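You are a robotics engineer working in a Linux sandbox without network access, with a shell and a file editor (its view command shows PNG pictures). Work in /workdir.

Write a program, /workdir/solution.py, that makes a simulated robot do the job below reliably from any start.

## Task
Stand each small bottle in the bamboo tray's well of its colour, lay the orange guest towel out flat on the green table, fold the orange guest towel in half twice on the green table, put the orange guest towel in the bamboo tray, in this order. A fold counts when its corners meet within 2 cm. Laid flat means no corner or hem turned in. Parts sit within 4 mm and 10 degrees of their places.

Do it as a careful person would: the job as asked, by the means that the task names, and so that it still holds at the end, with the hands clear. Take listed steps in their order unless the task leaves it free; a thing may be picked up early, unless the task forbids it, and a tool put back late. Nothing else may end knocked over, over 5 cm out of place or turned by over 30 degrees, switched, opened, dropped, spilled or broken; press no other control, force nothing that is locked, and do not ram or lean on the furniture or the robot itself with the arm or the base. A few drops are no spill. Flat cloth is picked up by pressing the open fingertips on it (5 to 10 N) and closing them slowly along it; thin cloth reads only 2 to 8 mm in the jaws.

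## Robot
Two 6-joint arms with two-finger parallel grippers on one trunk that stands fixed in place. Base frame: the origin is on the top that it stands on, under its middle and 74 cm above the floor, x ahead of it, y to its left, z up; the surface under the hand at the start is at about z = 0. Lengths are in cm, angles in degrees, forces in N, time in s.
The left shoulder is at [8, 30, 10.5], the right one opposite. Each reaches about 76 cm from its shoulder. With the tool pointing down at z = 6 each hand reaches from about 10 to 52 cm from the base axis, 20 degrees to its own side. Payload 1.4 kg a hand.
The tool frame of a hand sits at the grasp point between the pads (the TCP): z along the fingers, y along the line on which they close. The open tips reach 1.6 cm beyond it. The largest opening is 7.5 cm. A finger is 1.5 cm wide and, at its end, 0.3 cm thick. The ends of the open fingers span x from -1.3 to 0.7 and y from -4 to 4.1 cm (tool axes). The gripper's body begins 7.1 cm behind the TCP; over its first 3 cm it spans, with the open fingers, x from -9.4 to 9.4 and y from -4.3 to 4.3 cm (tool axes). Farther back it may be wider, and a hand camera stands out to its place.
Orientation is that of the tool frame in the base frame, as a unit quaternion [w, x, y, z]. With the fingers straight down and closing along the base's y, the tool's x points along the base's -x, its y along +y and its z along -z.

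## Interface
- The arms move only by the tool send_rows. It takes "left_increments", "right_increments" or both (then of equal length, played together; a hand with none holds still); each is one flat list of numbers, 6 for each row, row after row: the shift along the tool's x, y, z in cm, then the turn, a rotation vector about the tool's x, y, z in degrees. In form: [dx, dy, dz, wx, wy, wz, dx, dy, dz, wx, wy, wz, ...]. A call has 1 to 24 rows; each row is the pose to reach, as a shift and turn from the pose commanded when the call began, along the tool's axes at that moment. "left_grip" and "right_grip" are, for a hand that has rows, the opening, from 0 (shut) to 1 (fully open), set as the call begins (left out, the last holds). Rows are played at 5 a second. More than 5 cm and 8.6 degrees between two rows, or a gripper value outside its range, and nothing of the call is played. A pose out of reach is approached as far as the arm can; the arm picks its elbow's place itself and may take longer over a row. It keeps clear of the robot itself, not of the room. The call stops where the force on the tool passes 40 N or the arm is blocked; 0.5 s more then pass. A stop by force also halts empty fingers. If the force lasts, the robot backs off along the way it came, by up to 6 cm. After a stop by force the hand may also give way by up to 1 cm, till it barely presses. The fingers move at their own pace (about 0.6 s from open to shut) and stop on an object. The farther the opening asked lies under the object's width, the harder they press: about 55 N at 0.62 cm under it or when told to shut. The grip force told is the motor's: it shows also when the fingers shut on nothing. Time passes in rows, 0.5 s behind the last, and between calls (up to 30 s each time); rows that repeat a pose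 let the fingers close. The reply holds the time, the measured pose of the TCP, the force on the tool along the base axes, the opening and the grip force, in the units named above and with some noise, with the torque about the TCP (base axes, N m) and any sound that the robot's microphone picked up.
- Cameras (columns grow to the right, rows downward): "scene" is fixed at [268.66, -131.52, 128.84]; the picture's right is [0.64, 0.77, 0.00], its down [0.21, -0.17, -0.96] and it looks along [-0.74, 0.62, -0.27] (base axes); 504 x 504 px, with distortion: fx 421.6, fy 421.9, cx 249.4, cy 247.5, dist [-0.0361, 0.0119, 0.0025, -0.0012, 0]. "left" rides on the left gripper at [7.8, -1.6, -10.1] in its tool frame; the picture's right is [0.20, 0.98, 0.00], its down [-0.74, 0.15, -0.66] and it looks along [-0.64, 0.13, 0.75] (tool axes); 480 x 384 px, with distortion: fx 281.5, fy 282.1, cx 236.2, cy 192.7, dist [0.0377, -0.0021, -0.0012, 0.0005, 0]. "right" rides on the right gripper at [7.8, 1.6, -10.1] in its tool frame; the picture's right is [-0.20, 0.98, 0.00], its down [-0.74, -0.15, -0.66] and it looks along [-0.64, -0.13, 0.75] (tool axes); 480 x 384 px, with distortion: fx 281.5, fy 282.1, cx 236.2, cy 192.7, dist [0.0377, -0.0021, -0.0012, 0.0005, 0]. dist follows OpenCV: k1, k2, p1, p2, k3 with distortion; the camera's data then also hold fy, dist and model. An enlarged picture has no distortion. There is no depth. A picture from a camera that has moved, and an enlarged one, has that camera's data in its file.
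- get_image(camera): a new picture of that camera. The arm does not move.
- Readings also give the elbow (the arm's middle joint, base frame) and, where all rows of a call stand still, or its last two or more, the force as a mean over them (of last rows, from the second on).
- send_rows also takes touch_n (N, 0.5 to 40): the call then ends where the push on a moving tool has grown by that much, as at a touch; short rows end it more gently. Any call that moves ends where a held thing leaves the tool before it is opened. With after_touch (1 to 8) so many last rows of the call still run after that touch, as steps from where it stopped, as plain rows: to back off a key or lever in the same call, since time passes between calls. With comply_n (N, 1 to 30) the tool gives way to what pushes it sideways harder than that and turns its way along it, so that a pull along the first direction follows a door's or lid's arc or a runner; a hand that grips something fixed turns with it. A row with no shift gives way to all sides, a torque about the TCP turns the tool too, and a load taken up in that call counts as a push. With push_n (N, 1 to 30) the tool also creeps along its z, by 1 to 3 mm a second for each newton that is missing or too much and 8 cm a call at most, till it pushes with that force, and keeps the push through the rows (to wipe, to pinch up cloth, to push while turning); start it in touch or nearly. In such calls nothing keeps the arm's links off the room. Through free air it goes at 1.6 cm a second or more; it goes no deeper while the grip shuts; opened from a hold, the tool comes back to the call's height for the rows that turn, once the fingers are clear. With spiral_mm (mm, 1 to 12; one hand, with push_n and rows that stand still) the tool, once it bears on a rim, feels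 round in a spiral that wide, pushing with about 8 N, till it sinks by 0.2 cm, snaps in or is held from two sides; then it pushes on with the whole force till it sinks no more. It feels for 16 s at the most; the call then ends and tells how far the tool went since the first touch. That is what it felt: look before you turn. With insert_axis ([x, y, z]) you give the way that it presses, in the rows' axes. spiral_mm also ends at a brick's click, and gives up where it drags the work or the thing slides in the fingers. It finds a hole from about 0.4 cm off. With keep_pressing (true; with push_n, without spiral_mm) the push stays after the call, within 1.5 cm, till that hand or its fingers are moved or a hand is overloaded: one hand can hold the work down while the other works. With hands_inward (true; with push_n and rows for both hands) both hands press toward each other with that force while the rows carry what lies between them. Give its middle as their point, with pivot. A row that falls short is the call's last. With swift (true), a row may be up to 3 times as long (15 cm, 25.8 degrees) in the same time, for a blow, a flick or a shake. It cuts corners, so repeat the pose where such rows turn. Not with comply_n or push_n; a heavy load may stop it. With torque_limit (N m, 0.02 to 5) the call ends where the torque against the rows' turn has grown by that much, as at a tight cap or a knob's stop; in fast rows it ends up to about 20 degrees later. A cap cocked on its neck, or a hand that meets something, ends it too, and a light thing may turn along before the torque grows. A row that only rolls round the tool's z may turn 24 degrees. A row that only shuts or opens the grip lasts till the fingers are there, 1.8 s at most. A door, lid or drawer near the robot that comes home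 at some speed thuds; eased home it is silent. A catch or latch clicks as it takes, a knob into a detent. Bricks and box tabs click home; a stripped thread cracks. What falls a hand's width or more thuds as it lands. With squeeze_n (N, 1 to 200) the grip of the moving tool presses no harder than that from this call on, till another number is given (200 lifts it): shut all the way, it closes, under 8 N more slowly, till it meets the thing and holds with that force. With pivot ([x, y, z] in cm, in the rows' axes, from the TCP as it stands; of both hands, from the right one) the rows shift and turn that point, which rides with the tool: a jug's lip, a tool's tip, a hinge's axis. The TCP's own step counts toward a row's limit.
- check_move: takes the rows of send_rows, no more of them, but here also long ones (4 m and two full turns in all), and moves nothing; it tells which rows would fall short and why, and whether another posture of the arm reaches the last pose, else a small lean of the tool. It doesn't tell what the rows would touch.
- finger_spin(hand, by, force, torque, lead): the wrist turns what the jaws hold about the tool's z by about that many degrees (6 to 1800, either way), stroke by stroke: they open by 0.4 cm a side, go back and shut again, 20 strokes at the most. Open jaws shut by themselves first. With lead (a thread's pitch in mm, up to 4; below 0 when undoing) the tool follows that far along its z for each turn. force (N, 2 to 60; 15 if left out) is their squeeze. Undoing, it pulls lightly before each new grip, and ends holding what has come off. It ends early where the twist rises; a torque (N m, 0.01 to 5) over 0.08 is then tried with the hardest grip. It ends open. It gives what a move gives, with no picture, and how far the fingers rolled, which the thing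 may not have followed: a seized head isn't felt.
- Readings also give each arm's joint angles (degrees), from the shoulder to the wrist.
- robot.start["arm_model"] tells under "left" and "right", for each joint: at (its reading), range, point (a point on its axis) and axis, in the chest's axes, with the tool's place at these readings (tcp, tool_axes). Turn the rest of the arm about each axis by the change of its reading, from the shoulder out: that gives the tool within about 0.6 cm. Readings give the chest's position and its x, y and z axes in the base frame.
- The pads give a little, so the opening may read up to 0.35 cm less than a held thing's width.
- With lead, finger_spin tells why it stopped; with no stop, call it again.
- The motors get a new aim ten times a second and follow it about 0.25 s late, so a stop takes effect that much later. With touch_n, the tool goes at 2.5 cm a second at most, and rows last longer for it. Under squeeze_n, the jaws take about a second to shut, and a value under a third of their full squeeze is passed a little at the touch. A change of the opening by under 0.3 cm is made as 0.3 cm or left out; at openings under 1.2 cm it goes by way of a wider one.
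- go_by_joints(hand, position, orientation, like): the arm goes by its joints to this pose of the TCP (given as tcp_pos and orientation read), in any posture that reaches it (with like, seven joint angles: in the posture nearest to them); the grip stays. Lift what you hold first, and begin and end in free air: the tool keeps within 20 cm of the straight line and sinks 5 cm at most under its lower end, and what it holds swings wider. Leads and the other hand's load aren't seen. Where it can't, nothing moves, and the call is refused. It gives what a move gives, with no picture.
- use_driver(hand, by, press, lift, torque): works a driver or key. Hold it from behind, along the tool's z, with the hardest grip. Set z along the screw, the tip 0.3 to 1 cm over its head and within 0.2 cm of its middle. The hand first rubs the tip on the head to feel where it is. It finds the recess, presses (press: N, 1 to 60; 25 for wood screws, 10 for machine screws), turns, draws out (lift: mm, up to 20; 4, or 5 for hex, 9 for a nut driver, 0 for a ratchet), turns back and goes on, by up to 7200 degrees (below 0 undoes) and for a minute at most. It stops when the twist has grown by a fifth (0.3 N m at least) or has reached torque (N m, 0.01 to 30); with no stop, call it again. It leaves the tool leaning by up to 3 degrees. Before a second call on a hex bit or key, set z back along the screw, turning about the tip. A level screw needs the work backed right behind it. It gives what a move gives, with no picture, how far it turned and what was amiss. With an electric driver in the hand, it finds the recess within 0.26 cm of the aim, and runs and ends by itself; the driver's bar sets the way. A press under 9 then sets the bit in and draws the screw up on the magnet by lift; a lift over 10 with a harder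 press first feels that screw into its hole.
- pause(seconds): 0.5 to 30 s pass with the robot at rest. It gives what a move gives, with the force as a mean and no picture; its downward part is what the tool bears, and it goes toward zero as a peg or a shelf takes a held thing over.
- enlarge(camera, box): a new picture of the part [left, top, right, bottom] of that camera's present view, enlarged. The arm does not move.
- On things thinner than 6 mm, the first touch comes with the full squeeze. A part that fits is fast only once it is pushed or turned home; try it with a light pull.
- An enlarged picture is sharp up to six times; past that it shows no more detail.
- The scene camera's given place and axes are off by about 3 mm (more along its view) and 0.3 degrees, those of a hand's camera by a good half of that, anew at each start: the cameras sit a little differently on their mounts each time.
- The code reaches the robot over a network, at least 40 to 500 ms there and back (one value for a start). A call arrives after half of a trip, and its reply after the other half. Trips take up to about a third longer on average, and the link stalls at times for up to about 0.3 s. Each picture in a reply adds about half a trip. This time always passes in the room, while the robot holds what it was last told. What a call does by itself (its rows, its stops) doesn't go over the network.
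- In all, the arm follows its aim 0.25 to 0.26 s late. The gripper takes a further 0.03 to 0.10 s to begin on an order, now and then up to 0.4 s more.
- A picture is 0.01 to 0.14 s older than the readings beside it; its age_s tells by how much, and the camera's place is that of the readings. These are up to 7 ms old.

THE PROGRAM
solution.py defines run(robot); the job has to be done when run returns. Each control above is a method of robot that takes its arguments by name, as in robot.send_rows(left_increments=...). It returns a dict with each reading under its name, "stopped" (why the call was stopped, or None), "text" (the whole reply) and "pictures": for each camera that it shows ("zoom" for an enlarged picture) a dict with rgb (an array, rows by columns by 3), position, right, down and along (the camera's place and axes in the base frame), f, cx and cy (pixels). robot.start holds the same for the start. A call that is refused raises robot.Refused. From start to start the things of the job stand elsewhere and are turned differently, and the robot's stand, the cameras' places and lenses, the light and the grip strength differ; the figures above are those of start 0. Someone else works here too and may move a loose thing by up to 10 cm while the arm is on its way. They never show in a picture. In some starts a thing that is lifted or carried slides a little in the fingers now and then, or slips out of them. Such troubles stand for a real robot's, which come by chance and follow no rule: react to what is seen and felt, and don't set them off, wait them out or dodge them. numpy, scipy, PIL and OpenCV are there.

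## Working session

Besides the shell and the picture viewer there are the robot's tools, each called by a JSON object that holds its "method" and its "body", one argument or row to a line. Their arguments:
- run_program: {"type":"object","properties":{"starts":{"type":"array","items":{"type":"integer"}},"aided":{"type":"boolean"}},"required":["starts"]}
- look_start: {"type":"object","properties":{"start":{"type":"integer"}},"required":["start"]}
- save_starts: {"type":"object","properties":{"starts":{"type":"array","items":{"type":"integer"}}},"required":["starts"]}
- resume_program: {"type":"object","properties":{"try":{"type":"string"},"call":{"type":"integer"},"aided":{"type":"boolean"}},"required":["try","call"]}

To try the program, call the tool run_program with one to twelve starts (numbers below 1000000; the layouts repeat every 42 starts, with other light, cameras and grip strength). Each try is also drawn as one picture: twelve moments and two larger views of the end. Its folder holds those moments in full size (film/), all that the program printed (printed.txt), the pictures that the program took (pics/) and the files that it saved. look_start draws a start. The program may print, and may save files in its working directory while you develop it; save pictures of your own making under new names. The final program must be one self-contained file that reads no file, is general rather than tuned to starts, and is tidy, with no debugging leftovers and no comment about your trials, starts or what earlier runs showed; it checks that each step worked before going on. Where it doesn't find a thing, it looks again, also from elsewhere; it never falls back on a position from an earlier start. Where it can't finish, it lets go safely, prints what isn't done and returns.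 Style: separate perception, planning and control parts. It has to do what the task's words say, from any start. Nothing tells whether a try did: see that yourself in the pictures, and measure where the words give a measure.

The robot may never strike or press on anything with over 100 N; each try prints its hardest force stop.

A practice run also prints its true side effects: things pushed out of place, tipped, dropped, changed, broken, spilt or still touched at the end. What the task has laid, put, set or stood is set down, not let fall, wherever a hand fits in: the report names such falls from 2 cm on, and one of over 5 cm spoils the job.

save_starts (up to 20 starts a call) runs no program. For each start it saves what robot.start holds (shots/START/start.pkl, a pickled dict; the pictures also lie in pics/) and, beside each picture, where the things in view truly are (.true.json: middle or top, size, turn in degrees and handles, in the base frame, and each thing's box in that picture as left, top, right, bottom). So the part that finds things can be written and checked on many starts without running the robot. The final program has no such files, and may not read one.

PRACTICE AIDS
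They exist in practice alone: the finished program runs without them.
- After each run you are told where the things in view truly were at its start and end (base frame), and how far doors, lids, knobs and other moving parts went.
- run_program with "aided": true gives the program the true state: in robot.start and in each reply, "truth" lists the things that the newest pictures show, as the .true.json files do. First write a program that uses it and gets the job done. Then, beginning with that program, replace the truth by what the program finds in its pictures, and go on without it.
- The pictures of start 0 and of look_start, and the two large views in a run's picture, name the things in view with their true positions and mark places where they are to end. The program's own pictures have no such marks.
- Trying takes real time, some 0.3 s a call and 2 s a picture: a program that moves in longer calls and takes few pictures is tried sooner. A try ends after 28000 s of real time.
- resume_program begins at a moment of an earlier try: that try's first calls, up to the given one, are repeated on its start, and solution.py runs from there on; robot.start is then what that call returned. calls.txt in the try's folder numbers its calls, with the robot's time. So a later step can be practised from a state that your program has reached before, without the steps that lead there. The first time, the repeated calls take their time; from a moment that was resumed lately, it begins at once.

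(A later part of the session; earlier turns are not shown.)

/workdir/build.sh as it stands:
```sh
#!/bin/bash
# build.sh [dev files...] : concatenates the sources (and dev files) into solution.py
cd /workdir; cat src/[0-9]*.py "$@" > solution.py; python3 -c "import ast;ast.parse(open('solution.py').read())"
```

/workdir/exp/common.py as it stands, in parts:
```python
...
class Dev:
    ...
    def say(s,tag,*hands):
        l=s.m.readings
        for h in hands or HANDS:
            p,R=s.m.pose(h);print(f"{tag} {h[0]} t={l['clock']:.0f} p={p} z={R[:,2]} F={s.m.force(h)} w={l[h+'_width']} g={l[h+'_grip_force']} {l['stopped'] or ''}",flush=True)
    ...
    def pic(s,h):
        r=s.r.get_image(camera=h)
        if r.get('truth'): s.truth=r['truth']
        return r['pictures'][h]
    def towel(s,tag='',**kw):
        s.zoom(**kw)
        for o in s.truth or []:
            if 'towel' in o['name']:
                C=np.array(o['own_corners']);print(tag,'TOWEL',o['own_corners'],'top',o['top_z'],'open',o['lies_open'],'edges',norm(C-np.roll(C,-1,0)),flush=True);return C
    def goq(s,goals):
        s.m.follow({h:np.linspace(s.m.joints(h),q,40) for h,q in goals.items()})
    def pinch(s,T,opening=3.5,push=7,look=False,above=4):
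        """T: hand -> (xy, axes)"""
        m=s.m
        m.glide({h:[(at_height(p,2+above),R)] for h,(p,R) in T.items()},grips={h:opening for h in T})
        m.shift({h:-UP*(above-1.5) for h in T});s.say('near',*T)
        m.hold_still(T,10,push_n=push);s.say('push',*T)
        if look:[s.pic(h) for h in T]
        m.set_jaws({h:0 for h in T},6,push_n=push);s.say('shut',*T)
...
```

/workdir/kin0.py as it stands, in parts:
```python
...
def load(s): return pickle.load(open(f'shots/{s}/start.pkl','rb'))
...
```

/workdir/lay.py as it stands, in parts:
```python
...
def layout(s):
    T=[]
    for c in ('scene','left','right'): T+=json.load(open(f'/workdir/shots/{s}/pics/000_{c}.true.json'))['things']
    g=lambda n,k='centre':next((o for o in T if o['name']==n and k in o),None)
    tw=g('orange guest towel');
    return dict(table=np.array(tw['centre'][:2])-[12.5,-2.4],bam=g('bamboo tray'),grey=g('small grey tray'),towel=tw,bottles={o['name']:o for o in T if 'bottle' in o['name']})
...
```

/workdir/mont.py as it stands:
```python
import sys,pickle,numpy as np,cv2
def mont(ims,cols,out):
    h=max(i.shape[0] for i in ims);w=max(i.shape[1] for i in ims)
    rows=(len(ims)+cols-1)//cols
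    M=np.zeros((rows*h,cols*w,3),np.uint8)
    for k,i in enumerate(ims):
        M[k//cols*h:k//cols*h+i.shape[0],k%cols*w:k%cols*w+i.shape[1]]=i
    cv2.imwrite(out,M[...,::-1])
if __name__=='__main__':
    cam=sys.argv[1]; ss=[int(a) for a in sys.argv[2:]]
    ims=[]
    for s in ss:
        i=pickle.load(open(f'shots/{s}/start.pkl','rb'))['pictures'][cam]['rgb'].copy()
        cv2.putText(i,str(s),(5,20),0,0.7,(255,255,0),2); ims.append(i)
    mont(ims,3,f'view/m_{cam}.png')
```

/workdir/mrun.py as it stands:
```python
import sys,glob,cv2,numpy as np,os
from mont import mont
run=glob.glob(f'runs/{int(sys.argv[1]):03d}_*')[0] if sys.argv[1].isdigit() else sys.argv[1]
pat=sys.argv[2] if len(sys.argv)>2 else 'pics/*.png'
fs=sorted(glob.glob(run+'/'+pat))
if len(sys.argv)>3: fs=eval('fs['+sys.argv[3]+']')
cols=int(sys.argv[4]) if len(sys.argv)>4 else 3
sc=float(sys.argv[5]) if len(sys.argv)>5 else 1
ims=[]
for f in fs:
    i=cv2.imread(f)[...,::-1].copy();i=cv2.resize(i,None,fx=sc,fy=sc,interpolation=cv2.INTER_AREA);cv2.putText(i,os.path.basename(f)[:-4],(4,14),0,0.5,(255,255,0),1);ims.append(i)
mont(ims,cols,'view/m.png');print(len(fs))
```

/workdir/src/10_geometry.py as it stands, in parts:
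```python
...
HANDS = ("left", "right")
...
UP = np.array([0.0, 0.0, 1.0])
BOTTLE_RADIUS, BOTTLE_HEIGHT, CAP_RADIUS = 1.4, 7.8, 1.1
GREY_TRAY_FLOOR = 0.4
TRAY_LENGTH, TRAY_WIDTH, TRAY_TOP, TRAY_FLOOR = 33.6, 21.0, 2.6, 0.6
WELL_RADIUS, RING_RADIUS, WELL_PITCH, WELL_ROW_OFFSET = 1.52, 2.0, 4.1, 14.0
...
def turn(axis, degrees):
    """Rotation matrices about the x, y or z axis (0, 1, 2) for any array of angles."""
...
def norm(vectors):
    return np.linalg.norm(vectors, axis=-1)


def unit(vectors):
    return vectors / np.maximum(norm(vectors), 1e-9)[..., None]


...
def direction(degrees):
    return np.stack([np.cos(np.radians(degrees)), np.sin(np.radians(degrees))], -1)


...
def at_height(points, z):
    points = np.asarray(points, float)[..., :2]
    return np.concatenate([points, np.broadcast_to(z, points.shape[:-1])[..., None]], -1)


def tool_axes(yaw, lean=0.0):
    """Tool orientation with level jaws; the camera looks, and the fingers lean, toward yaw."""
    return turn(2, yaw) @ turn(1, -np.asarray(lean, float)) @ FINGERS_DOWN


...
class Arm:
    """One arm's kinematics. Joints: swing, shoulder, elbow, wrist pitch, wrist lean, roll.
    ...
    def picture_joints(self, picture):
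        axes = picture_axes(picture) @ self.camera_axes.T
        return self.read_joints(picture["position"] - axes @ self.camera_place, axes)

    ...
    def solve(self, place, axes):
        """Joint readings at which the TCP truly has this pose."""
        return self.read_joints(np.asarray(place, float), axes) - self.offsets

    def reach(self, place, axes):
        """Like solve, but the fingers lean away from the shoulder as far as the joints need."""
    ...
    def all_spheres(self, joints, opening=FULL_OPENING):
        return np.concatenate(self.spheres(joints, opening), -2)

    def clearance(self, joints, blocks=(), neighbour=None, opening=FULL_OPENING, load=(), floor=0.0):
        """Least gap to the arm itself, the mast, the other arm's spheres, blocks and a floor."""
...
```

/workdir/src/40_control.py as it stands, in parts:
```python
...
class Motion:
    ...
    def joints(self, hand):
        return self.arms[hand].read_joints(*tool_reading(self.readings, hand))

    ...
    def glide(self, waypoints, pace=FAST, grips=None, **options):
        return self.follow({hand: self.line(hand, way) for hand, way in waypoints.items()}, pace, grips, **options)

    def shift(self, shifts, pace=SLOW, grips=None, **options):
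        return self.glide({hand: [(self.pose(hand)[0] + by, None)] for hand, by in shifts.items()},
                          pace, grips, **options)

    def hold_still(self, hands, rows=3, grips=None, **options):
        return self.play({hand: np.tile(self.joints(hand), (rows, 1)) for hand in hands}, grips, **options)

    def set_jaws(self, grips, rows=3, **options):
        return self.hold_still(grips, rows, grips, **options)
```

View /workdir/view/m.png

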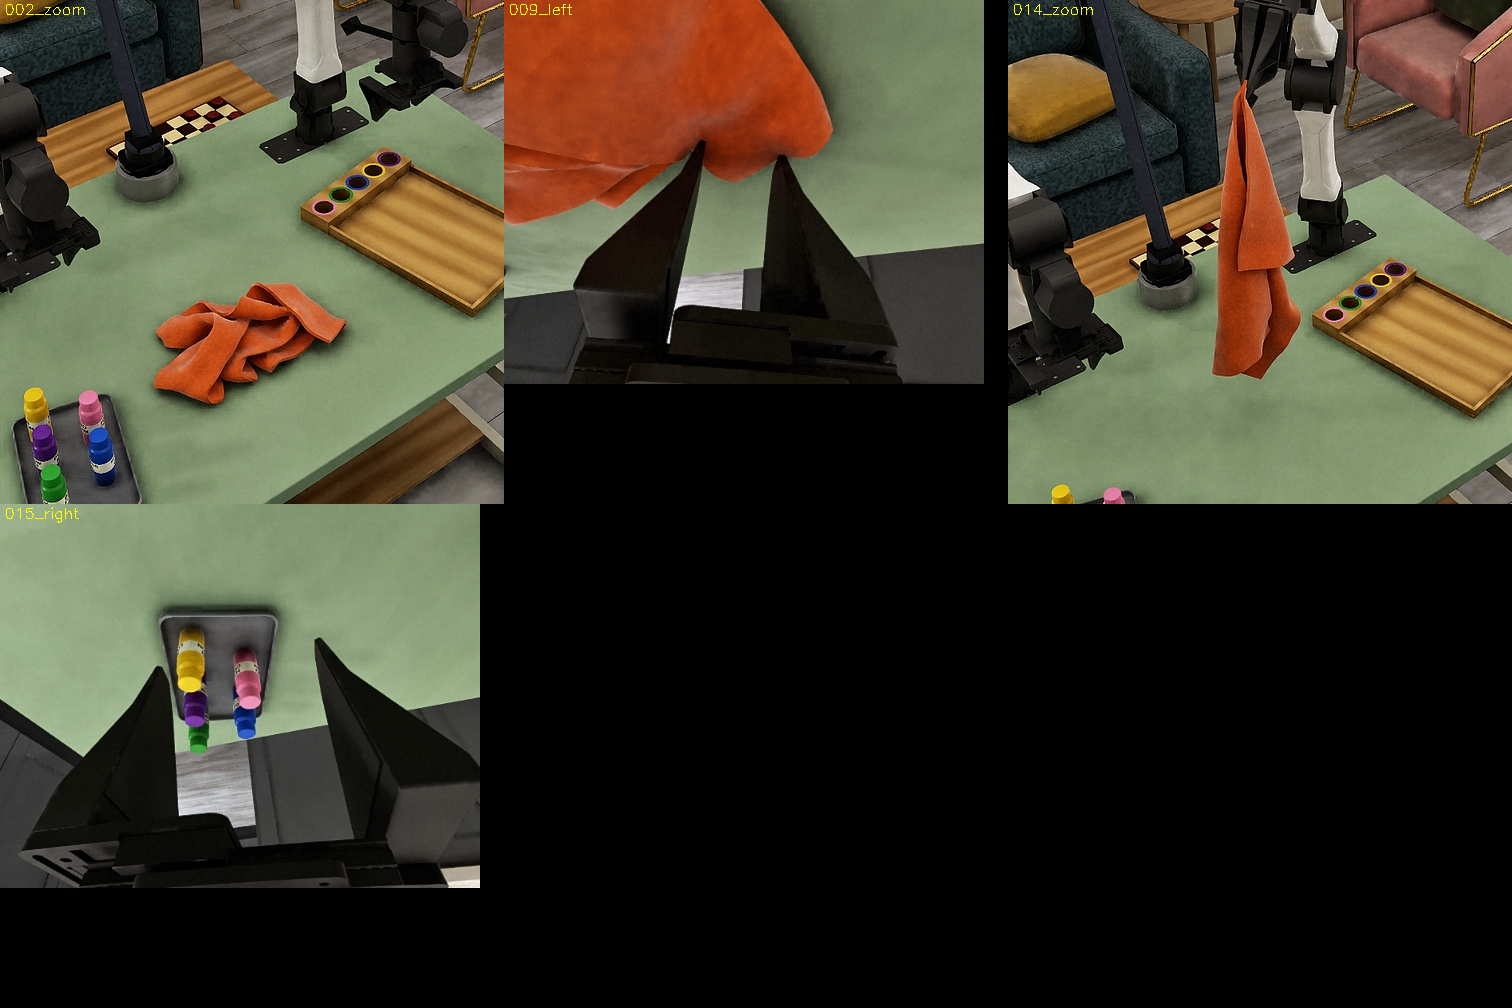

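```bash
cd /workdir; cat runs/015_start1/calls.txt | tail -3; cat > exp/e2.py <<'EOF'
def run(robot):
    d=Dev(robot);m=d.m
    A=np.array
    m.glide({'left':[(A([38,-12,54.]),tool_axes(-35)),(A([37,-6,46.]),None),(A([35,12,27.]),None)]},pace=2)
    C=d.towel('laid')
    u=unit(C[2,:2]-C[0,:2]);p=C[0,:2]+u*2.8
    R=tool_axes(20)
    m.glide({'right':[(at_height(p,12),R)]});d.pic('right')
    d.pinch({'right':(p,R)},look=True)
    m.glide({'right':[(at_height(p,12),None),(A([30,-23,32.]),tool_axes(20))],'left':[(A([33,14,30.]),tool_axes(-35)),(A([30,17,32.]),None)]},pace=3)
    d.say('diag');d.towel('diag',c=(33,0,15))
    m.glide({'right':[(A([24,-23,24.]),tool_axes(20)),(A([32,-23,14.]),None),(A([44,-23,6.]),None)],'left':[(A([24,14,24.]),tool_axes(-35)),(A([32,14,14.]),None),(A([44,14,6.]),None)]},pace=2)
    d.say('laid');d.towel('laid')
    m.set_jaws({'right':7.5});m.shift({'right':UP*8},pace=3);d.goq({'right':A([80,-22,85,85,-42,113.])});d.pic('right');d.towel('free')
EOF
./build.sh exp/common.py exp/e2.py
```

```text
10 20.2 s pause
11 20.3 s enlarge
12 20.4 s get_image
```

{"method": "resume_program", "body": {
  "try": "runs/015_start1",
  "call": 12,
  "aided": true
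}}

```text
start 1: the program ran to its end; ended at 59 s after 24 calls; force stops 0; side effects: guest towel is still touched; picture: runs/016_start1/film.png
truly, at the start (base frame, cm): bamboo tray middle [37.5, 28.3, 1.3], turned 102.0 degrees; small hand cream bottle middle [42.3, -31.2, 4.3], turned 75.0 degrees; small bath foam bottle middle [49.6, -39.6, 4.3], turned 75.0 degrees; small shower gel bottle middle [48.3, -32.8, 4.3], turned 75.0 degrees; small sun lotion bottle middle [37.7, -36.3, 4.3], turned 75.0 degrees; small pillow mist bottle middle [43.7, -38.0, 4.3], turned 75.0 degrees; orange guest towel middle [40.5, -7.4, 2.0], its own corners [[37.7, -16.3, 0.3], [45.3, -4.3, 0.3], [49.2, 0.9, 2.8], [32.4, -15.0, 0.3]], 27% lying open; green table top [28.0, -5.0, 0.0], turned 90.0 degrees; bamboo tray top [40.2, 28.8, 0.6], turned 102.0 degrees; small grey tray middle [44.5, -35.0, 0.7], turned 75.0 degrees
truly, at the end (base frame, cm): bamboo tray middle [37.5, 28.3, 1.3], turned 102.0 degrees; small hand cream bottle middle [42.3, -31.2, 4.3], turned 75.0 degrees; small bath foam bottle middle [49.6, -39.6, 4.3], turned 75.0 degrees; small shower gel bottle middle [48.3, -32.8, 4.3], turned 75.0 degrees; small sun lotion bottle middle [37.7, -36.3, 4.3], turned 75.0 degrees; small pillow mist bottle middle [43.7, -38.0, 4.3], turned 75.0 degrees; orange guest towel middle [38.9, -3.3, 0.8], its own corners [[32.7, -28.3, 0.5], [24.6, 13.8, 0.4], [46.0, 14.8, 3.6], [41.7, -18.8, 0.3]], 74% lying open; green table top [28.0, -5.0, 0.0], turned 90.0 degrees; bamboo tray top [40.2, 28.8, 0.6], turned 102.0 degrees
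laid TOWEL [[38.0, -11.6, 0.5], [40.9, 8.0, 3.2], [37.5, 10.2, 26.2], [38.9, -2.2, 0.3]] top 26.4 open 0.31 edges [20.   23.35 28.75  9.45]
near r t=34 p=[37.91 -8.87  3.44] z=[ 0.01  0.   -1.  ] F=[0.3 0.6 1.1] w=3.5 g=0.0 
push r t=37 p=[37.85 -8.88  2.17] z=[ 0.01  0.01 -1.  ] F=[-0.38  0.04  4.96] w=3.5 g=0.0 
shut r t=40 p=[37.81 -8.81  2.13] z=[ 0.    0.01 -1.  ] F=[0.75 0.   8.7 ] w=0.37 g=51.8 
diag l t=44 p=[30.21 16.06 32.34] z=[ 0.51 -0.31 -0.8 ] F=[ 1.7 -3.8  1.6] w=0.37 g=52.2 
diag r t=44 p=[ 29.87 -22.18  31.71] z=[ 0.56  0.2  -0.81] F=[1.  3.8 1.9] w=0.37 g=52.2 
diag TOWEL [[24.8, -26.9, 17.5], [30.7, 12.2, 7.2], [32.6, 14.0, 32.1], [33.8, -20.0, 24.6]] top 33.9 open 0.14 edges [40.86 25.04 34.84 13.38]
laid l t=48 p=[44.43 14.71  5.42] z=[ 0.02 -0.03 -1.  ] F=[-1.6 -4.7 -0.1] w=0.4 g=51.9 
laid r t=48 p=[ 44.11 -23.55   6.14] z=[-0.01  0.02 -1.  ] F=[-3.2  5.6 -0.4] w=0.37 g=51.9 
laid TOWEL [[30.5, -30.1, 0.3], [24.9, 12.0, 0.4], [46.8, 13.1, 3.5], [40.3, -20.8, 0.3]] top 5.6 open 0.69 edges [42.47 22.15 34.67 13.51]
free TOWEL [[32.7, -28.3, 0.5], [24.6, 13.8, 0.4], [46.0, 14.8, 3.6], [41.7, -18.8, 0.3]] top 5.0 open 0.74 edges [42.87 21.66 34.03 13.09]
```

```bash
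cd /workdir; python3 mrun.py 16 'pics/*.png' '-7:' 4 .8
```

```text
7
```

View /workdir/view/m.png

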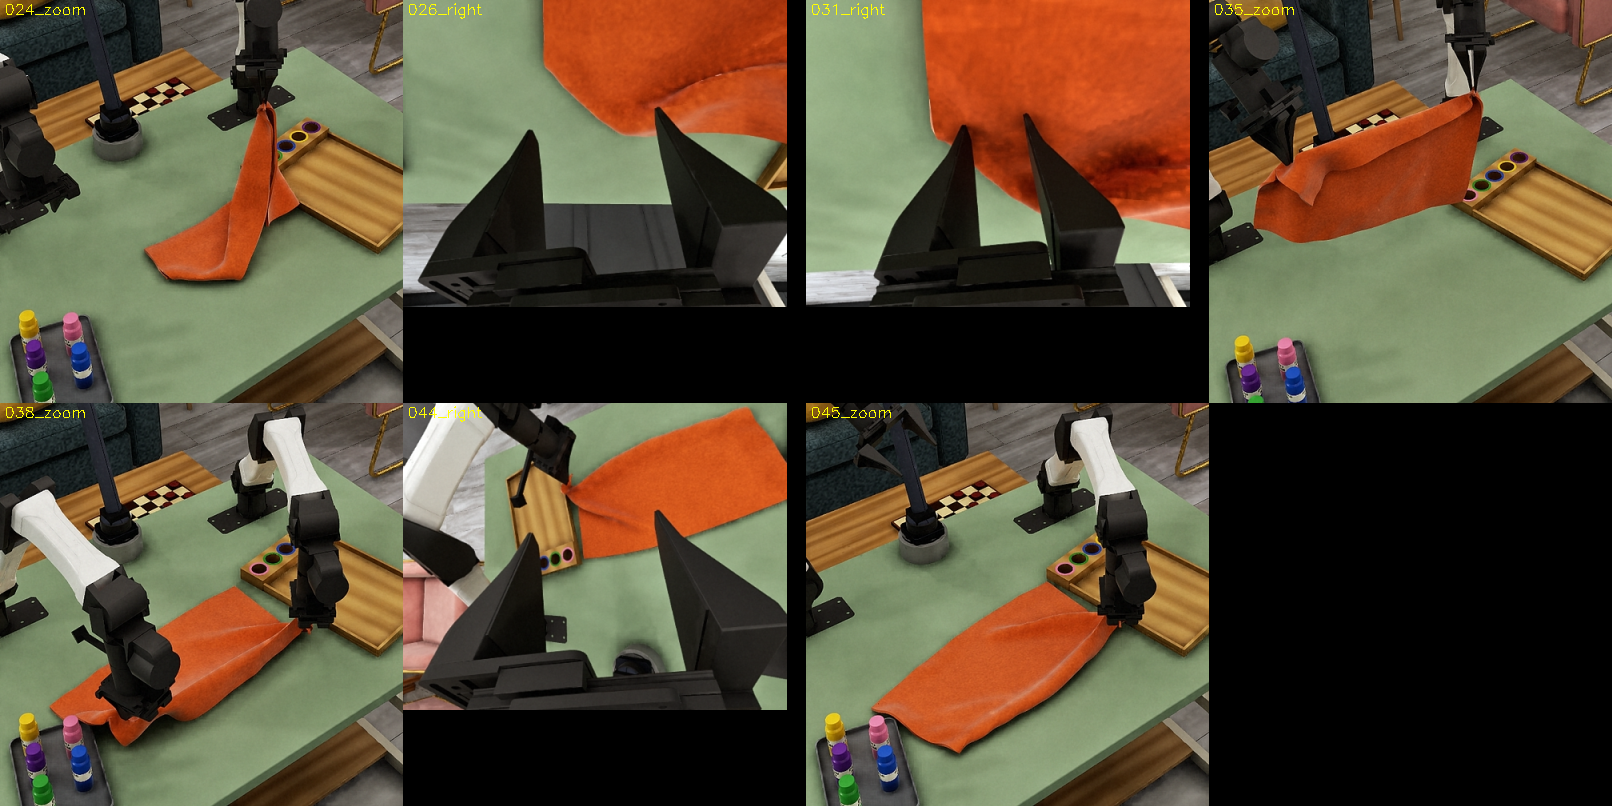

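```bash
cd /workdir; cat runs/016_start1/calls.txt | tail -1; cat > exp/e3.py <<'EOF'
def run(robot):
    d=Dev(robot);m=d.m
    A=np.array
    d.goq({'right':A([40,-5,95,85,0,0.])})
    p=A([24.6,13.8])+direction(-45)*2.9;R=tool_axes(-40)
    q=m.arms['right'].reach(at_height(p,8),R);print(q,m.arms['right'].clearance(q,neighbour=m.arms['left'].all_spheres(m.joints('left'),0),opening=3.5))
    d.goq({'right':q})
    d.pinch({'right':(p,R)},look=True)
    m.glide({'right':[(at_height(p,14),None),(A([30,-5,30.]),tool_axes(0)),(A([42,-17,45.]),tool_axes(45))],'left':[(A([44,14.7,14.]),None),(A([44,12,30.]),tool_axes(0)),(A([42,6,45.]),tool_axes(35))]},pace=3)
    d.say('up');d.towel('up',c=(33,0,22))
    for i in range(3):
        m.shift({'left':A([0,.5,0]),'right':A([0,-.5,0])});m.hold_still(HANDS);d.say('wide')
    d.towel('up',c=(33,0,22))
EOF
./build.sh exp/common.py exp/e3.py
```

```text
36 59.0 s enlarge
```

{"method": "resume_program", "body": {
  "try": "runs/016_start1",
  "call": 36,
  "aided": true
}}

```text
start 1: the program ran to its end; ended at 86 s after 20 calls; force stops 0; side effects: guest towel is still touched; picture: runs/017_start1/film.png
truly, at the start (base frame, cm): bamboo tray middle [37.5, 28.3, 1.3], turned 102.0 degrees; small hand cream bottle middle [42.3, -31.2, 4.3], turned 75.0 degrees; small bath foam bottle middle [49.6, -39.6, 4.3], turned 75.0 degrees; small shower gel bottle middle [48.3, -32.8, 4.3], turned 75.0 degrees; small sun lotion bottle middle [37.7, -36.3, 4.3], turned 75.0 degrees; small pillow mist bottle middle [43.7, -38.0, 4.3], turned 75.0 degrees; orange guest towel middle [40.5, -7.4, 2.0], its own corners [[37.7, -16.3, 0.3], [45.3, -4.3, 0.3], [49.2, 0.9, 2.8], [32.4, -15.0, 0.3]], 27% lying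 open; green table top [28.0, -5.0, 0.0], turned 90.0 degrees; bamboo tray top [40.2, 28.8, 0.6], turned 102.0 degrees; small grey tray middle [44.5, -35.0, 0.7], turned 75.0 degrees
truly, at the end (base frame, cm): bamboo tray middle [37.5, 28.3, 1.3], turned 102.0 degrees; small hand cream bottle middle [42.3, -31.2, 4.3], turned 75.0 degrees; small bath foam bottle middle [49.6, -39.6, 4.3], turned 75.0 degrees; small shower gel bottle middle [48.3, -32.8, 4.3], turned 75.0 degrees; small sun lotion bottle middle [37.7, -36.3, 4.3], turned 75.0 degrees; small pillow mist bottle middle [43.7, -38.0, 4.3], turned 75.0 degrees; orange guest towel middle [38.8, -1.9, 1.4], its own corners [[32.3, -26.6, 0.3], [23.9, 14.5, 0.5], [46.0, 15.5, 7.3], [41.8, -17.4, 0.3]], 73% lying open; green table top [28.0, -5.0, 0.0], turned 90.0 degrees; bamboo tray top [40.2, 28.8, 0.6], turned 102.0 degrees
[ 58.32  45.02  52.22  82.75  -0.   -98.32] 2.483965989371014
near r t=72 p=[26.81 11.83  3.45] z=[ 0.    0.01 -1.  ] F=[-0.9  0.  -1. ] w=3.45 g=0.0 
push r t=74 p=[26.64 11.87  1.6 ] z=[-0.01  0.01 -1.  ] F=[0.71 0.53 4.39] w=3.45 g=0.1 
shut r t=77 p=[26.58 11.98  1.5 ] z=[-0.01  0.02 -1.  ] F=[ 1.29 -0.2   7.64] w=0.0 g=40.1 
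up l t=78 p=[43.78 15.4   9.52] z=[ 0.01  0.03 -1.  ] F=[-0.3  0.5 -0.6] w=0.37 g=51.5 stopped in row 4 (right hand): the held thing left the tool; the commanded pose is now the measured one
up r t=78 p=[26.54 11.79  6.74] z=[-0.01  0.01 -1.  ] F=[ 0.   0.3 -0.5] w=0.0 g=39.5 stopped in row 4 (right hand): the held thing left the tool; the commanded pose is now the measured one
up TOWEL [[31.8, -27.4, 0.3], [23.9, 14.5, 0.5], [46.1, 14.2, 7.5], [41.6, -18.4, 0.3]] top 8.9 open 0.75 edges [42.64 23.28 33.69 13.31]
wide l t=81 p=[43.73 15.88  9.4 ] z=[ 0.    0.03 -1.  ] F=[ 2.23 -1.39  0.37] w=0.37 g=52.0 
wide r t=81 p=[26.45 11.35  6.72] z=[-0.01  0.01 -1.  ] F=[1.18 2.21 0.59] w=0.0 g=40.0 
wide l t=84 p=[43.69 16.38  9.31] z=[ 0.    0.03 -1.  ] F=[ 2.26 -1.39  0.14] w=0.37 g=51.8 
wide r t=84 p=[26.49 10.89  6.67] z=[-0.01  0.01 -1.  ] F=[1.04 2.14 0.67] w=0.0 g=39.8 
wide l t=86 p=[43.76 16.85  9.39] z=[ 0.    0.03 -1.  ] F=[ 1.04 -0.91 -0.26] w=0.37 g=51.8 
wide r t=86 p=[26.5  10.29  6.62] z=[-0.01  0.   -1.  ] F=[0.85 2.16 0.14] w=0.0 g=40.1 
up TOWEL [[32.3, -26.6, 0.3], [23.9, 14.5, 0.5], [46.0, 15.5, 7.3], [41.8, -17.4, 0.3]] top 8.8 open 0.73 edges [41.95 23.14 33.9  13.22]
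```

```bash
cd /workdir; python3 mrun.py 17 'pics/*.png' '-3:' 3 1;tail -1 runs/017_start1/calls.txt
```

```text
3
56 86.0 s enlarge
```

View /workdir/view/m.png

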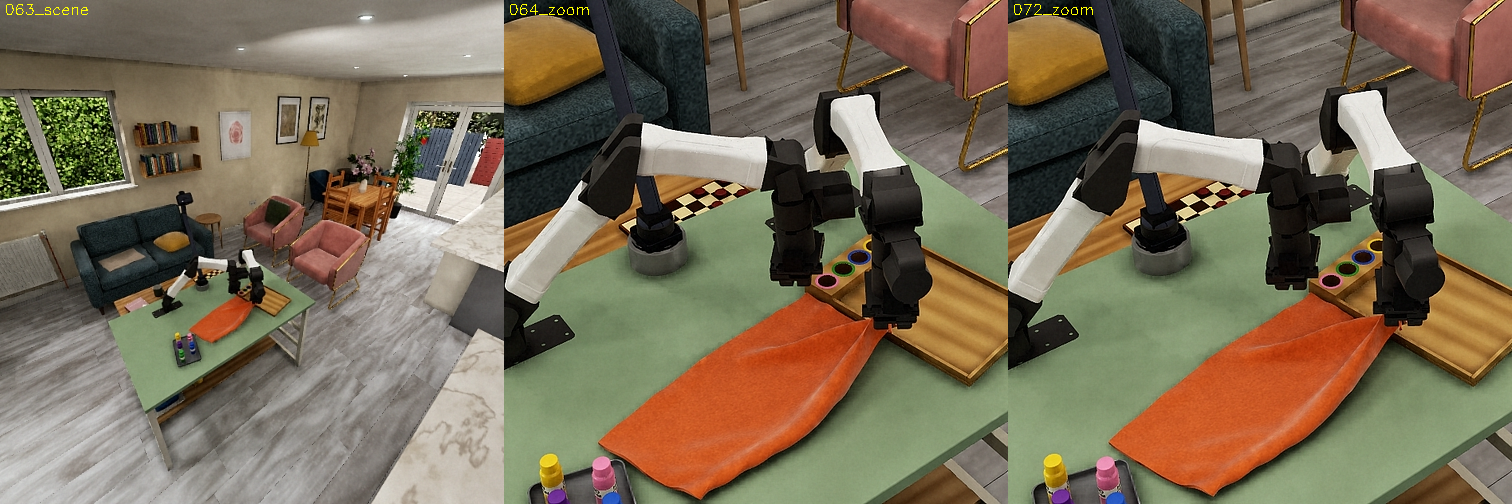

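```bash
cd /workdir; ls runs/017_start1/pics/*.png; python3 mrun.py 17 'pics/05*right.png' '-1:' 1 1.5
```

```text
runs/017_start1/pics/048_zoom.png
runs/017_start1/pics/049_left.png
runs/017_start1/pics/050_right.png
runs/017_start1/pics/059_right.png
runs/017_start1/pics/063_scene.png
runs/017_start1/pics/064_zoom.png
runs/017_start1/pics/072_zoom.png
1
```

View /workdir/view/m.png

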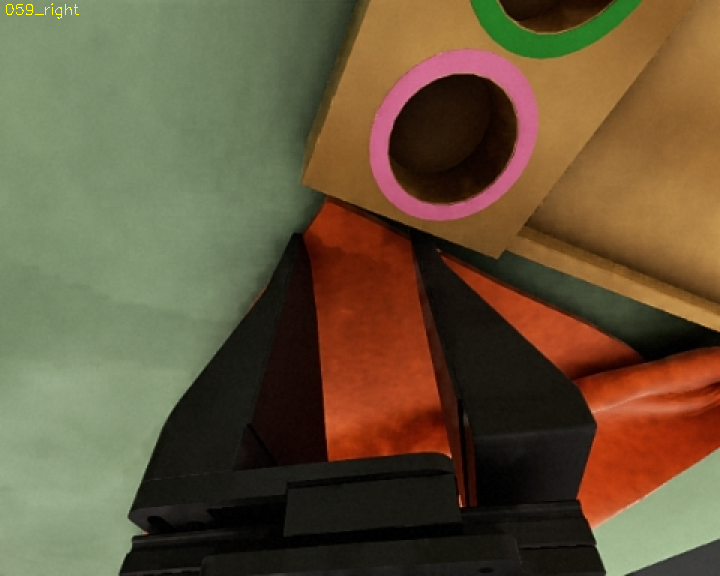

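```bash
cd /workdir
python3 mrun.py runs/013_start14 'pics/*right.png' '1:7' 3 1
```

```text
6
```

View /workdir/view/m.png

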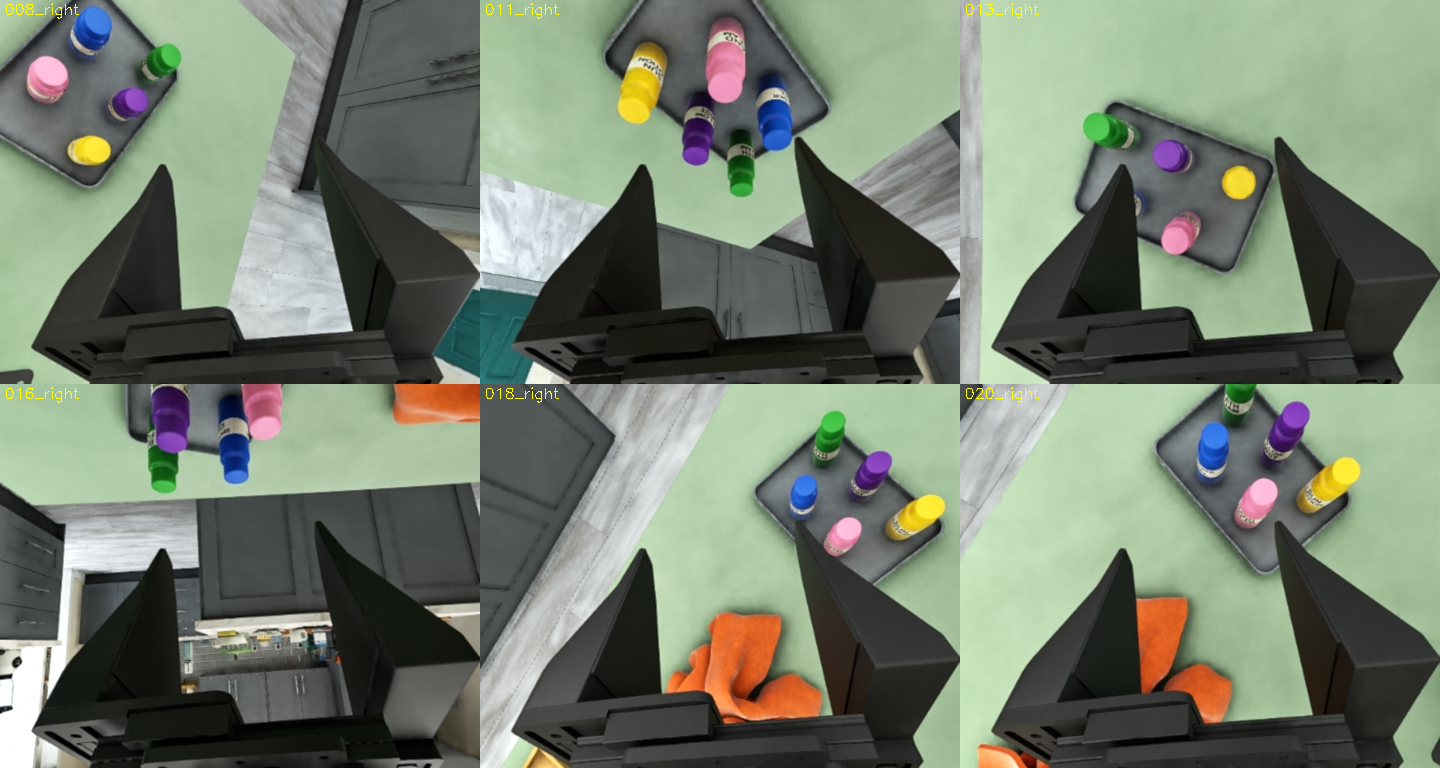

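```bash
cd /workdir; cat > src/20_perception.py <<'EOF'

# ======================================================================================
# Perception: pictures, bottles, wells and the calibration from them
# ======================================================================================

TABLE_RGB = np.array([150, 174, 139]) / 255
COLOURS = {"yellow": (43, 64, 0.6), "green": (100, 150, 0.42), "blue": (200, 245, 0.42),
           "purple": (255, 305, 0.38), "pink": (315, 360, 0.22)}
SHADES = {**COLOURS, "table": (62, 170, 0.06, 0.38), "towel": (4, 25, 0.55), "bamboo": (26, 46, 0.3, 0.75)}
PICTURE_SIZE = np.array([480, 384])


def to_hsv(image):
    return cv2.cvtColor(image, cv2.COLOR_RGB2HSV).transpose(2, 0, 1)


def shade_mask(hsv, hue_low, hue_high, least_saturation, most_saturation=1.1):
    hue, saturation, value = hsv
    return ((hue > hue_low) & (hue < hue_high) & (saturation > least_saturation)
            & (saturation < most_saturation) & (value > 0.15))


class Camera:
    """A hand's camera; it keeps the white balance that it finds from the table's colour."""

    def __init__(self, arm, picture):
        self.arm = arm
        self.lens = np.array([[picture["f"], 0, picture["cx"]], [0, picture["fy"], picture["cy"]], [0, 0, 1.0]])
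        self.distortion = np.array(picture["dist"], float)
        self.gains = np.ones(3)

    def balanced(self, rgb):
        image = rgb.astype(np.float32) / 255
        hsv = to_hsv(image)
        table = shade_mask(hsv, *SHADES["table"]) & (hsv[2] > 0.35)
        if table.mean() > 0.05:
            self.gains = TABLE_RGB / np.median(image[table], axis=0)
        return (image * self.gains).astype(np.float32)

    def project(self, pose, points):
        local = (np.asarray(points, float) - pose[0]) @ pose[1]
        x, y = np.moveaxis(local[..., :2] / np.maximum(local[..., 2:], 1e-3), -1, 0)
        k1, k2, p1, p2, k3 = self.distortion
        square = np.minimum(x * x + y * y, 2.0)
        radial = 1 + square * (k1 + square * (k2 + square * k3))
        bent = np.stack([x * radial + 2 * p1 * x * y + p2 * (square + 2 * x * x),
                         y * radial + 2 * p2 * x * y + p1 * (square + 2 * y * y)], -1)
        bent[(local[..., 2] < 1) | (square >= 2.0)] = 9.0
        return bent * np.diag(self.lens)[:2] + self.lens[:2, 2]


class View:
    """One picture; its pose follows the arm's calibration as that improves."""

    def __init__(self, camera, picture):
        self.camera = camera
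        self.joints = camera.arm.picture_joints(picture)
        self.image = camera.balanced(picture["rgb"])
        self.hsv = to_hsv(cv2.GaussianBlur(self.image, (0, 0), 0.7))

    @property
    def pose(self):
        return self.camera.arm.camera(self.joints)

    def mask(self, shade):
        return shade_mask(self.hsv, *SHADES[shade]).astype(np.float32)

    def project(self, points):
        return self.camera.project(self.pose, points)

    def on_plane(self, pixels, z):
        place, axes = self.pose
        flat = cv2.undistortPoints(np.array(pixels, float).reshape(-1, 1, 2), self.camera.lens, self.camera.distortion)
        rays = np.column_stack([flat[:, 0], np.ones(len(flat))]) @ axes.T
        points = place + rays * (z - place[2]) / np.minimum(rays[:, 2:], -1e-3)
        return points.reshape(np.shape(pixels)[:-1] + (3,))

    def sample(self, layer, points):
        """The layer's values where these points appear; zero outside the picture."""
        pixels = self.project(points).astype(np.float32)
        rows = pixels.reshape(len(pixels), -1, 2)
        return cv2.remap(layer, rows[..., 0], rows[..., 1], cv2.INTER_LINEAR).reshape(pixels.shape[:-1] + layer.shape[2:])

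    def patches(self, shade, z, least_pixels=12):
        """Where the patches of a shade lie on a level plane, within the arms' reach."""
        joined = cv2.dilate(self.mask(shade).astype(np.uint8), np.ones((5, 5), np.uint8))
        count, labels, _, centres = cv2.connectedComponentsWithStats(joined)
        sizes = np.bincount(labels.ravel(), self.mask(shade).ravel(), count)
        places = [self.on_plane(centres[i], z) for i in np.argsort(-sizes)[:4] if sizes[i] >= least_pixels]
        return [place for place in places if 0 < place[0] < 70 and abs(place[1]) < 75]


def plane_grid(centre, reach, step, z):
    ticks = np.arange(-reach, reach + step / 2, step)
    return at_height(np.stack(np.meshgrid(centre[0] + ticks, centre[1] + ticks, indexing="ij"), -1), z)


def disc_kernel(inner, outer, step):
    ticks = np.arange(-round(outer / step), round(outer / step) + 1) * step
    radii = np.hypot(*np.meshgrid(ticks, ticks))
    kernel = ((radii >= inner) & (radii <= outer)).astype(np.float32)
    return kernel / kernel.sum()


def fit_circle(view, centre, radius, usable=None, rays=48):
    """Moves a level circle onto the edge near it; gives its centre and the share of it that fits."""
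    spokes = at_height(direction(np.arange(rays) * 360 / rays), 0)
    model = np.column_stack([spokes[:, :2], np.ones(rays)])
    growth, index = 0.0, np.arange(rays)
    for reach in (0.3, 0.24, 0.22):
        ticks = np.linspace(-reach, reach, 25)
        profile = view.sample(view.image, centre + spokes[:, None] * (radius + growth + ticks)[:, None])
        slope = norm(ndimage.gaussian_filter1d(profile, 1.5, axis=1, order=1))
        peak = slope[:, 1:-1].argmax(axis=1) + 1
        before, top, after = (slope[index, peak + k] for k in (-1, 0, 1))
        between = np.clip(0.5 * (before - after) / np.minimum(before - 2 * top + after, -1e-9), -1, 1)
        misses = ticks[peak] + between * (ticks[1] - ticks[0])
        valid = (top >= before) & (top >= after) & (profile.max(axis=2).min(axis=1) > 0.02)
        if usable is not None:
            valid &= usable(centre, spokes)
        change = np.zeros(3)
        for tolerance in (reach, 0.12, 0.06, 0.05):
            weights = valid * np.minimum(top / (np.median(top) + 1e-9), 1) / (1 + ((misses - model @ change) / tolerance) ** 2)
            change = np.linalg.solve(model.T @ (model * weights[:, None]) + np.diag([0.01, 0.01, 2.0]),
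                                     model.T @ (weights * misses) - [0, 0, 2.0 * growth])
        centre, growth = centre + [change[0], change[1], 0], growth + change[2]
    return centre, np.mean(valid & (np.abs(misses - model @ change) < 0.07))


def find_cap(view, colour, z, near=None, reach=6.0):
    """The centre of the cap of a standing bottle, whose top is at this height, or None."""
    mask = view.mask(colour)
    brightness = mask * view.hsv[2]
    spokes = at_height(direction(np.arange(0, 360, 15)), 0)
    found = []
    for centre in view.patches(colour, z, 40) if near is None else [near]:
        grid = plane_grid(centre, reach, 0.1, z)
        places = grid[cv2.filter2D(view.sample(mask, grid), -1, disc_kernel(0, 0.9, 0.1)) > 0.93][:30000]
        if len(places):
            inner, outer = (view.sample(brightness, places[:, None] + spokes * (CAP_RADIUS + by)) for by in (-0.17, 0.17))
            away = spokes[:, :2] @ ((places - view.pose[0])[:, :2] / (view.pose[0][2] - z)).T
            clear_behind = 1 - (view.sample(mask, places[:, None] + spokes * 1.5) * np.clip(away.T * 4 - 0.8, 0, 1)).mean(axis=1) * 4
            scores = np.clip((inner - outer) / inner.mean(axis=1)[:, None] / 0.15, -1, 1).mean(axis=1) + clear_behind + inner.mean(axis=1)
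            found.append((scores.max(), places[scores.argmax()]))
    if not found:
        return None
    centre, share = fit_circle(view, max(found, key=lambda entry: entry[0])[1], CAP_RADIUS)
    rim = view.sample(view.hsv[2], centre + spokes * (CAP_RADIUS + 0.4))
    return centre if share > 0.6 and rim.min() > 0 else None


def find_well(view, colour, near=None, reach=4.0, least_share=0.7):
    """The centre of the mouth of the well with a ring of this colour, or None."""
    mask = view.mask(colour)
    found = []
    for centre in view.patches(colour, TRAY_TOP) if near is None else [near]:
        grid = plane_grid(centre, reach + RING_RADIUS, 0.1, TRAY_TOP)
        seen = view.sample(mask, grid)
        scores = (cv2.filter2D(seen, -1, disc_kernel(WELL_RADIUS + 0.1, RING_RADIUS - 0.1, 0.1), borderType=0)
                  - cv2.filter2D(seen, -1, disc_kernel(0, WELL_RADIUS - 0.2, 0.1), borderType=0))
        found.append((scores.max(), grid.reshape(-1, 3)[scores.argmax()]))
    score, centre = max(found, key=lambda entry: entry[0], default=(0, None))
    if score < 0.35:
        return None

    def open_rim(centre, spokes):
        return ((view.sample(mask, centre + spokes * (WELL_RADIUS + 0.25)) > 0.2)
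                & (view.sample(mask, centre + spokes * (WELL_RADIUS - 0.3)) < 0.5))

    centre, share = fit_circle(view, centre, WELL_RADIUS, open_rim)
    return centre if share > least_share else None


@dataclass
class Sighting:
    view: View
    name: tuple
    pixel: np.ndarray
    height: float

    def place(self):
        return self.view.on_plane(self.pixel, self.height)


def sight_landmarks(view):
    """The wells and the caps of the bottles in the grey tray that this view shows."""
    places = {}
    for colour in COLOURS:
        places["well", colour] = find_well(view, colour)
        places["cap", colour] = find_cap(view, colour, GREY_TRAY_FLOOR + BOTTLE_HEIGHT)
    return [Sighting(view, name, view.project(place), place[2]) for name, place in places.items() if place is not None]


def agreed_places(sightings):
    """For each landmark, the place that lies nearest to all its sightings."""
    places = {}
    for name in {sighting.name for sighting in sightings}:
        seen = np.array([sighting.place() for sighting in sightings if sighting.name == name])
        places[name] = seen[np.minimum(norm(seen[:, None] - seen), 8).sum(axis=1).argmin()]
    return places


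def calibrate(arms, sightings):
    """Fits joint offsets, camera mounts and landmarks; gives the landmarks and each miss in pixels."""
    guess = agreed_places(sightings)
    names = sorted(guess)
    which = np.array([names.index(sighting.name) for sighting in sightings])
    heights = np.array([guess[name][2] for name in names])
    spread = np.array([3, 3, 3, 3, 3, 6] + [0.2] * 3 + [0.2] * 3)
    groups = []
    for arm in arms:
        own = [i for i, sighting in enumerate(sightings) if sighting.view.camera.arm is arm]
        if own:
            groups.append((sightings[own[0]].view.camera, own, np.array([sightings[i].view.joints for i in own])))
    pixels = np.array([sighting.pixel for sighting in sightings])

    def landmarks(values):
        return at_height(values[12 * len(arms):].reshape(-1, 2), heights)

    def misses(values):
        for arm, own in zip(arms, values[:12 * len(arms)].reshape(-1, 12) * spread):
            arm.offsets, arm.mount_shift, arm.mount_turn = own[:6], own[6:9], own[9:]
        shown = np.zeros_like(pixels)
        for camera, own, joints in groups:
            place, axes = camera.arm.camera(joints)
            shown[own] = camera.project((place[:, None], axes), landmarks(values)[which[own], None])[:, 0]
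        return shown - pixels

    values = np.concatenate([np.concatenate([arm.offsets, arm.mount_shift, arm.mount_turn]) / spread for arm in arms]
                            + [guess[name][:2] for name in names])
    for tolerance in (40.0, 15.0, 5.0, 2.0, 1.2, 1.2):
        weights = 1.5 / max(tolerance / 4, 1) / np.sqrt(1 + (norm(misses(values)) / tolerance) ** 2)
        values = least_squares(lambda tried: np.concatenate([(misses(tried) * weights[:, None]).ravel(),
                                                             tried[:12 * len(arms)]]), values, max_nfev=8).x
    return dict(zip(names, landmarks(values))), norm(misses(values))
EOF
cat > tcal.py <<'EOF'
import sys,pickle,time
exec(''.join(open(f).read() for f in ('src/10_geometry.py','src/20_perception.py')))
np.set_printoptions(precision=2,suppress=True,linewidth=170)
from lay import layout
for st in (7,2,14,31):
    start=pickle.load(open(f'shots/{st}/start.pkl','rb'));arms={h:Arm(h,start) for h in HANDS};cams={h:Camera(arms[h],start['pictures'][h]) for h in HANDS}
    log=pickle.load(open(f'runs/013_start{st}/log.pkl','rb'));t=time.time()
    S=[s for h,_,r in log for s in sight_landmarks(View(cams[h],r['pictures'][h]))];t1=time.time()
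    L,e=calibrate(list(arms.values()),S)
    print(st,len(S),'time',t1-t,time.time()-t1,'median',np.median(e),'>2px',(e>2).sum(),[(s.name,round(x,1)) for s,x in zip(S,e) if x>2])
    for a in arms.values():print('  ',a.hand,a.offsets,a.mount_shift,a.mount_turn,a.camera_place)
    from collections import Counter
    print('  ',sorted(Counter((s.view.camera.arm.hand[0],)+s.name for s in S).items()))
    lay=layout(st);N={'yellow':'sun lotion','pink':'hand cream','blue':'shower gel','purple':'pillow mist','green':'bath foam'}
    print('   cap err',np.array([L['cap',c][:2]-lay['bottles'][f'small {n} bottle']['centre'][:2] for c,n in N.items()]).mean(0))
    W=np.array([L['well',c] for c in('pink','green','blue','yellow','purple')]);print('   wells',(W.mean(0)-lay['bam']['centre'])@turn(2,lay['bam']['yaw']),norm(np.diff(W,axis=0)))
EOF
python3 tcal.py
```

```text
7 143 time 6.45930814743042 0.7892777919769287 median 0.4225994916852486 >2px 5 [(('cap', 'yellow'), np.float64(24.6)), (('cap', 'green'), np.float64(3.5)), (('cap', 'blue'), np.float64(3.5)), (('cap', 'purple'), np.float64(3.3)), (('cap', 'pink'), np.float64(3.1))]
   left [ 0.98  0.85 -0.01  0.88  1.33  8.56] [ 0.21 -0.06 -0.28] [ 0.04 -0.03 -0.  ] [ 7.78 -1.58 -9.95]
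   right [ 3.15 -0.01  0.17 -0.44  0.47 -0.24] [-0.01  0.1  -0.19] [ 0.15 -0.2  -0.02] [  7.8    1.67 -10.11]
   [(('l', 'cap', 'purple'), 1), (('l', 'well', 'blue'), 16), (('l', 'well', 'green'), 16), (('l', 'well', 'pink'), 11), (('l', 'well', 'purple'), 16), (('l', 'well', 'yellow'), 16), (('r', 'cap', 'blue'), 14), (('r', 'cap', 'green'), 14), (('r', 'cap', 'pink'), 12), (('r', 'cap', 'purple'), 15), (('r', 'cap', 'yellow'), 12)]
   cap err [0.37 2.32]
   wells [ 0.12 14.29  1.3 ] [4.12 4.11 4.12 4.11]
2 128 time 6.262797117233276 0.5091855525970459 median 0.5586559521923555 >2px 10 [(('cap', 'yellow'), np.float64(13.5)), (('cap', 'green'), np.float64(2.3)), (('cap', 'blue'), np.float64(2.0)), (('cap', 'purple'), np.float64(2.1)), (('cap', 'green'), np.float64(2.3)), (('cap', 'blue'), np.float64(2.2)), (('cap', 'purple'), np.float64(2.2)), (('cap', 'pink'), np.float64(14.6)), (('cap', 'purple'), np.float64(23.2)), (('cap', 'yellow'), np.float64(16.1))]
   left [ 1.86  0.17 -0.17  1.15  0.22 -2.19] [ 0.29  0.02 -0.22] [-0.   -0.09 -0.01] [ 7.75 -1.63 -9.94]
   right [ 2.95 -0.15 -0.4  -2.07  0.4  -5.11] [0.12 0.01 0.  ] [ 0.18 -0.02  0.01] [  7.68   1.53 -10.13]
   [(('l', 'cap', 'green'), 1), (('l', 'well', 'blue'), 16), (('l', 'well', 'green'), 15), (('l', 'well', 'pink'), 7), (('l', 'well', 'purple'), 9), (('l', 'well', 'yellow'), 16), (('r', 'cap', 'blue'), 14), (('r', 'cap', 'green'), 14), (('r', 'cap', 'pink'), 10), (('r', 'cap', 'purple'), 14), (('r', 'cap', 'yellow'), 12)]
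   cap err [1.61 2.16]
   wells [ 0.84 13.9   1.3 ] [4.13 4.14 4.13 4.15]
14 120 time 4.732440948486328 0.510324239730835 median 0.5279381106982657 >2px 4 [(('cap', 'yellow'), np.float64(2.3)), (('cap', 'blue'), np.float64(3.9)), (('cap', 'purple'), np.float64(2.8)), (('cap', 'pink'), np.float64(3.1))]
   left [-0.    0.86 -1.   -1.04 -3.13 -3.08] [ 0.18 -0.02 -0.44] [-0.07 -0.25  0.  ] [ 7.76 -1.64 -9.9 ]
   right [-0.    0.48 -0.61 -0.11 -1.81  0.34] [ 0.3  -0.04 -0.27] [ 0.11 -0.34  0.02] [  7.83   1.54 -10.13]
   [(('l', 'well', 'blue'), 15), (('l', 'well', 'green'), 10), (('l', 'well', 'pink'), 12), (('l', 'well', 'purple'), 7), (('l', 'well', 'yellow'), 12), (('r', 'cap', 'blue'), 13), (('r', 'cap', 'green'), 13), (('r', 'cap', 'pink'), 11), (('r', 'cap', 'purple'), 15), (('r', 'cap', 'yellow'), 12)]
   cap err [ 0.14 -0.59]
   wells [-0.61 13.24  1.3 ] [4.14 4.11 4.11 4.11]
31 122 time 5.149901866912842 0.5998549461364746 median 0.6523862681763029 >2px 2 [(('cap', 'yellow'), np.float64(2.6)), (('cap', 'blue'), np.float64(2.5))]
   left [-0.    1.31  0.38  2.56  0.33 -1.94] [ 0.11  0.19 -0.49] [-0.06  0.1  -0.04] [ 7.74 -1.58 -9.91]
   right [-0.    0.49 -0.28  0.01  0.24  2.08] [ 0.34  0.05 -0.34] [ 0.15 -0.3  -0.  ] [  7.71   1.69 -10.14]
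   [(('l', 'well', 'blue'), 16), (('l', 'well', 'green'), 15), (('l', 'well', 'pink'), 7), (('l', 'well', 'purple'), 9), (('l', 'well', 'yellow'), 12), (('r', 'cap', 'blue'), 14), (('r', 'cap', 'green'), 13), (('r', 'cap', 'pink'), 10), (('r', 'cap', 'purple'), 14), (('r', 'cap', 'yellow'), 12)]
   cap err [0.19 0.02]
   wells [ 0.27 15.29  1.3 ] [4.07 4.09 4.08 4.06]
```

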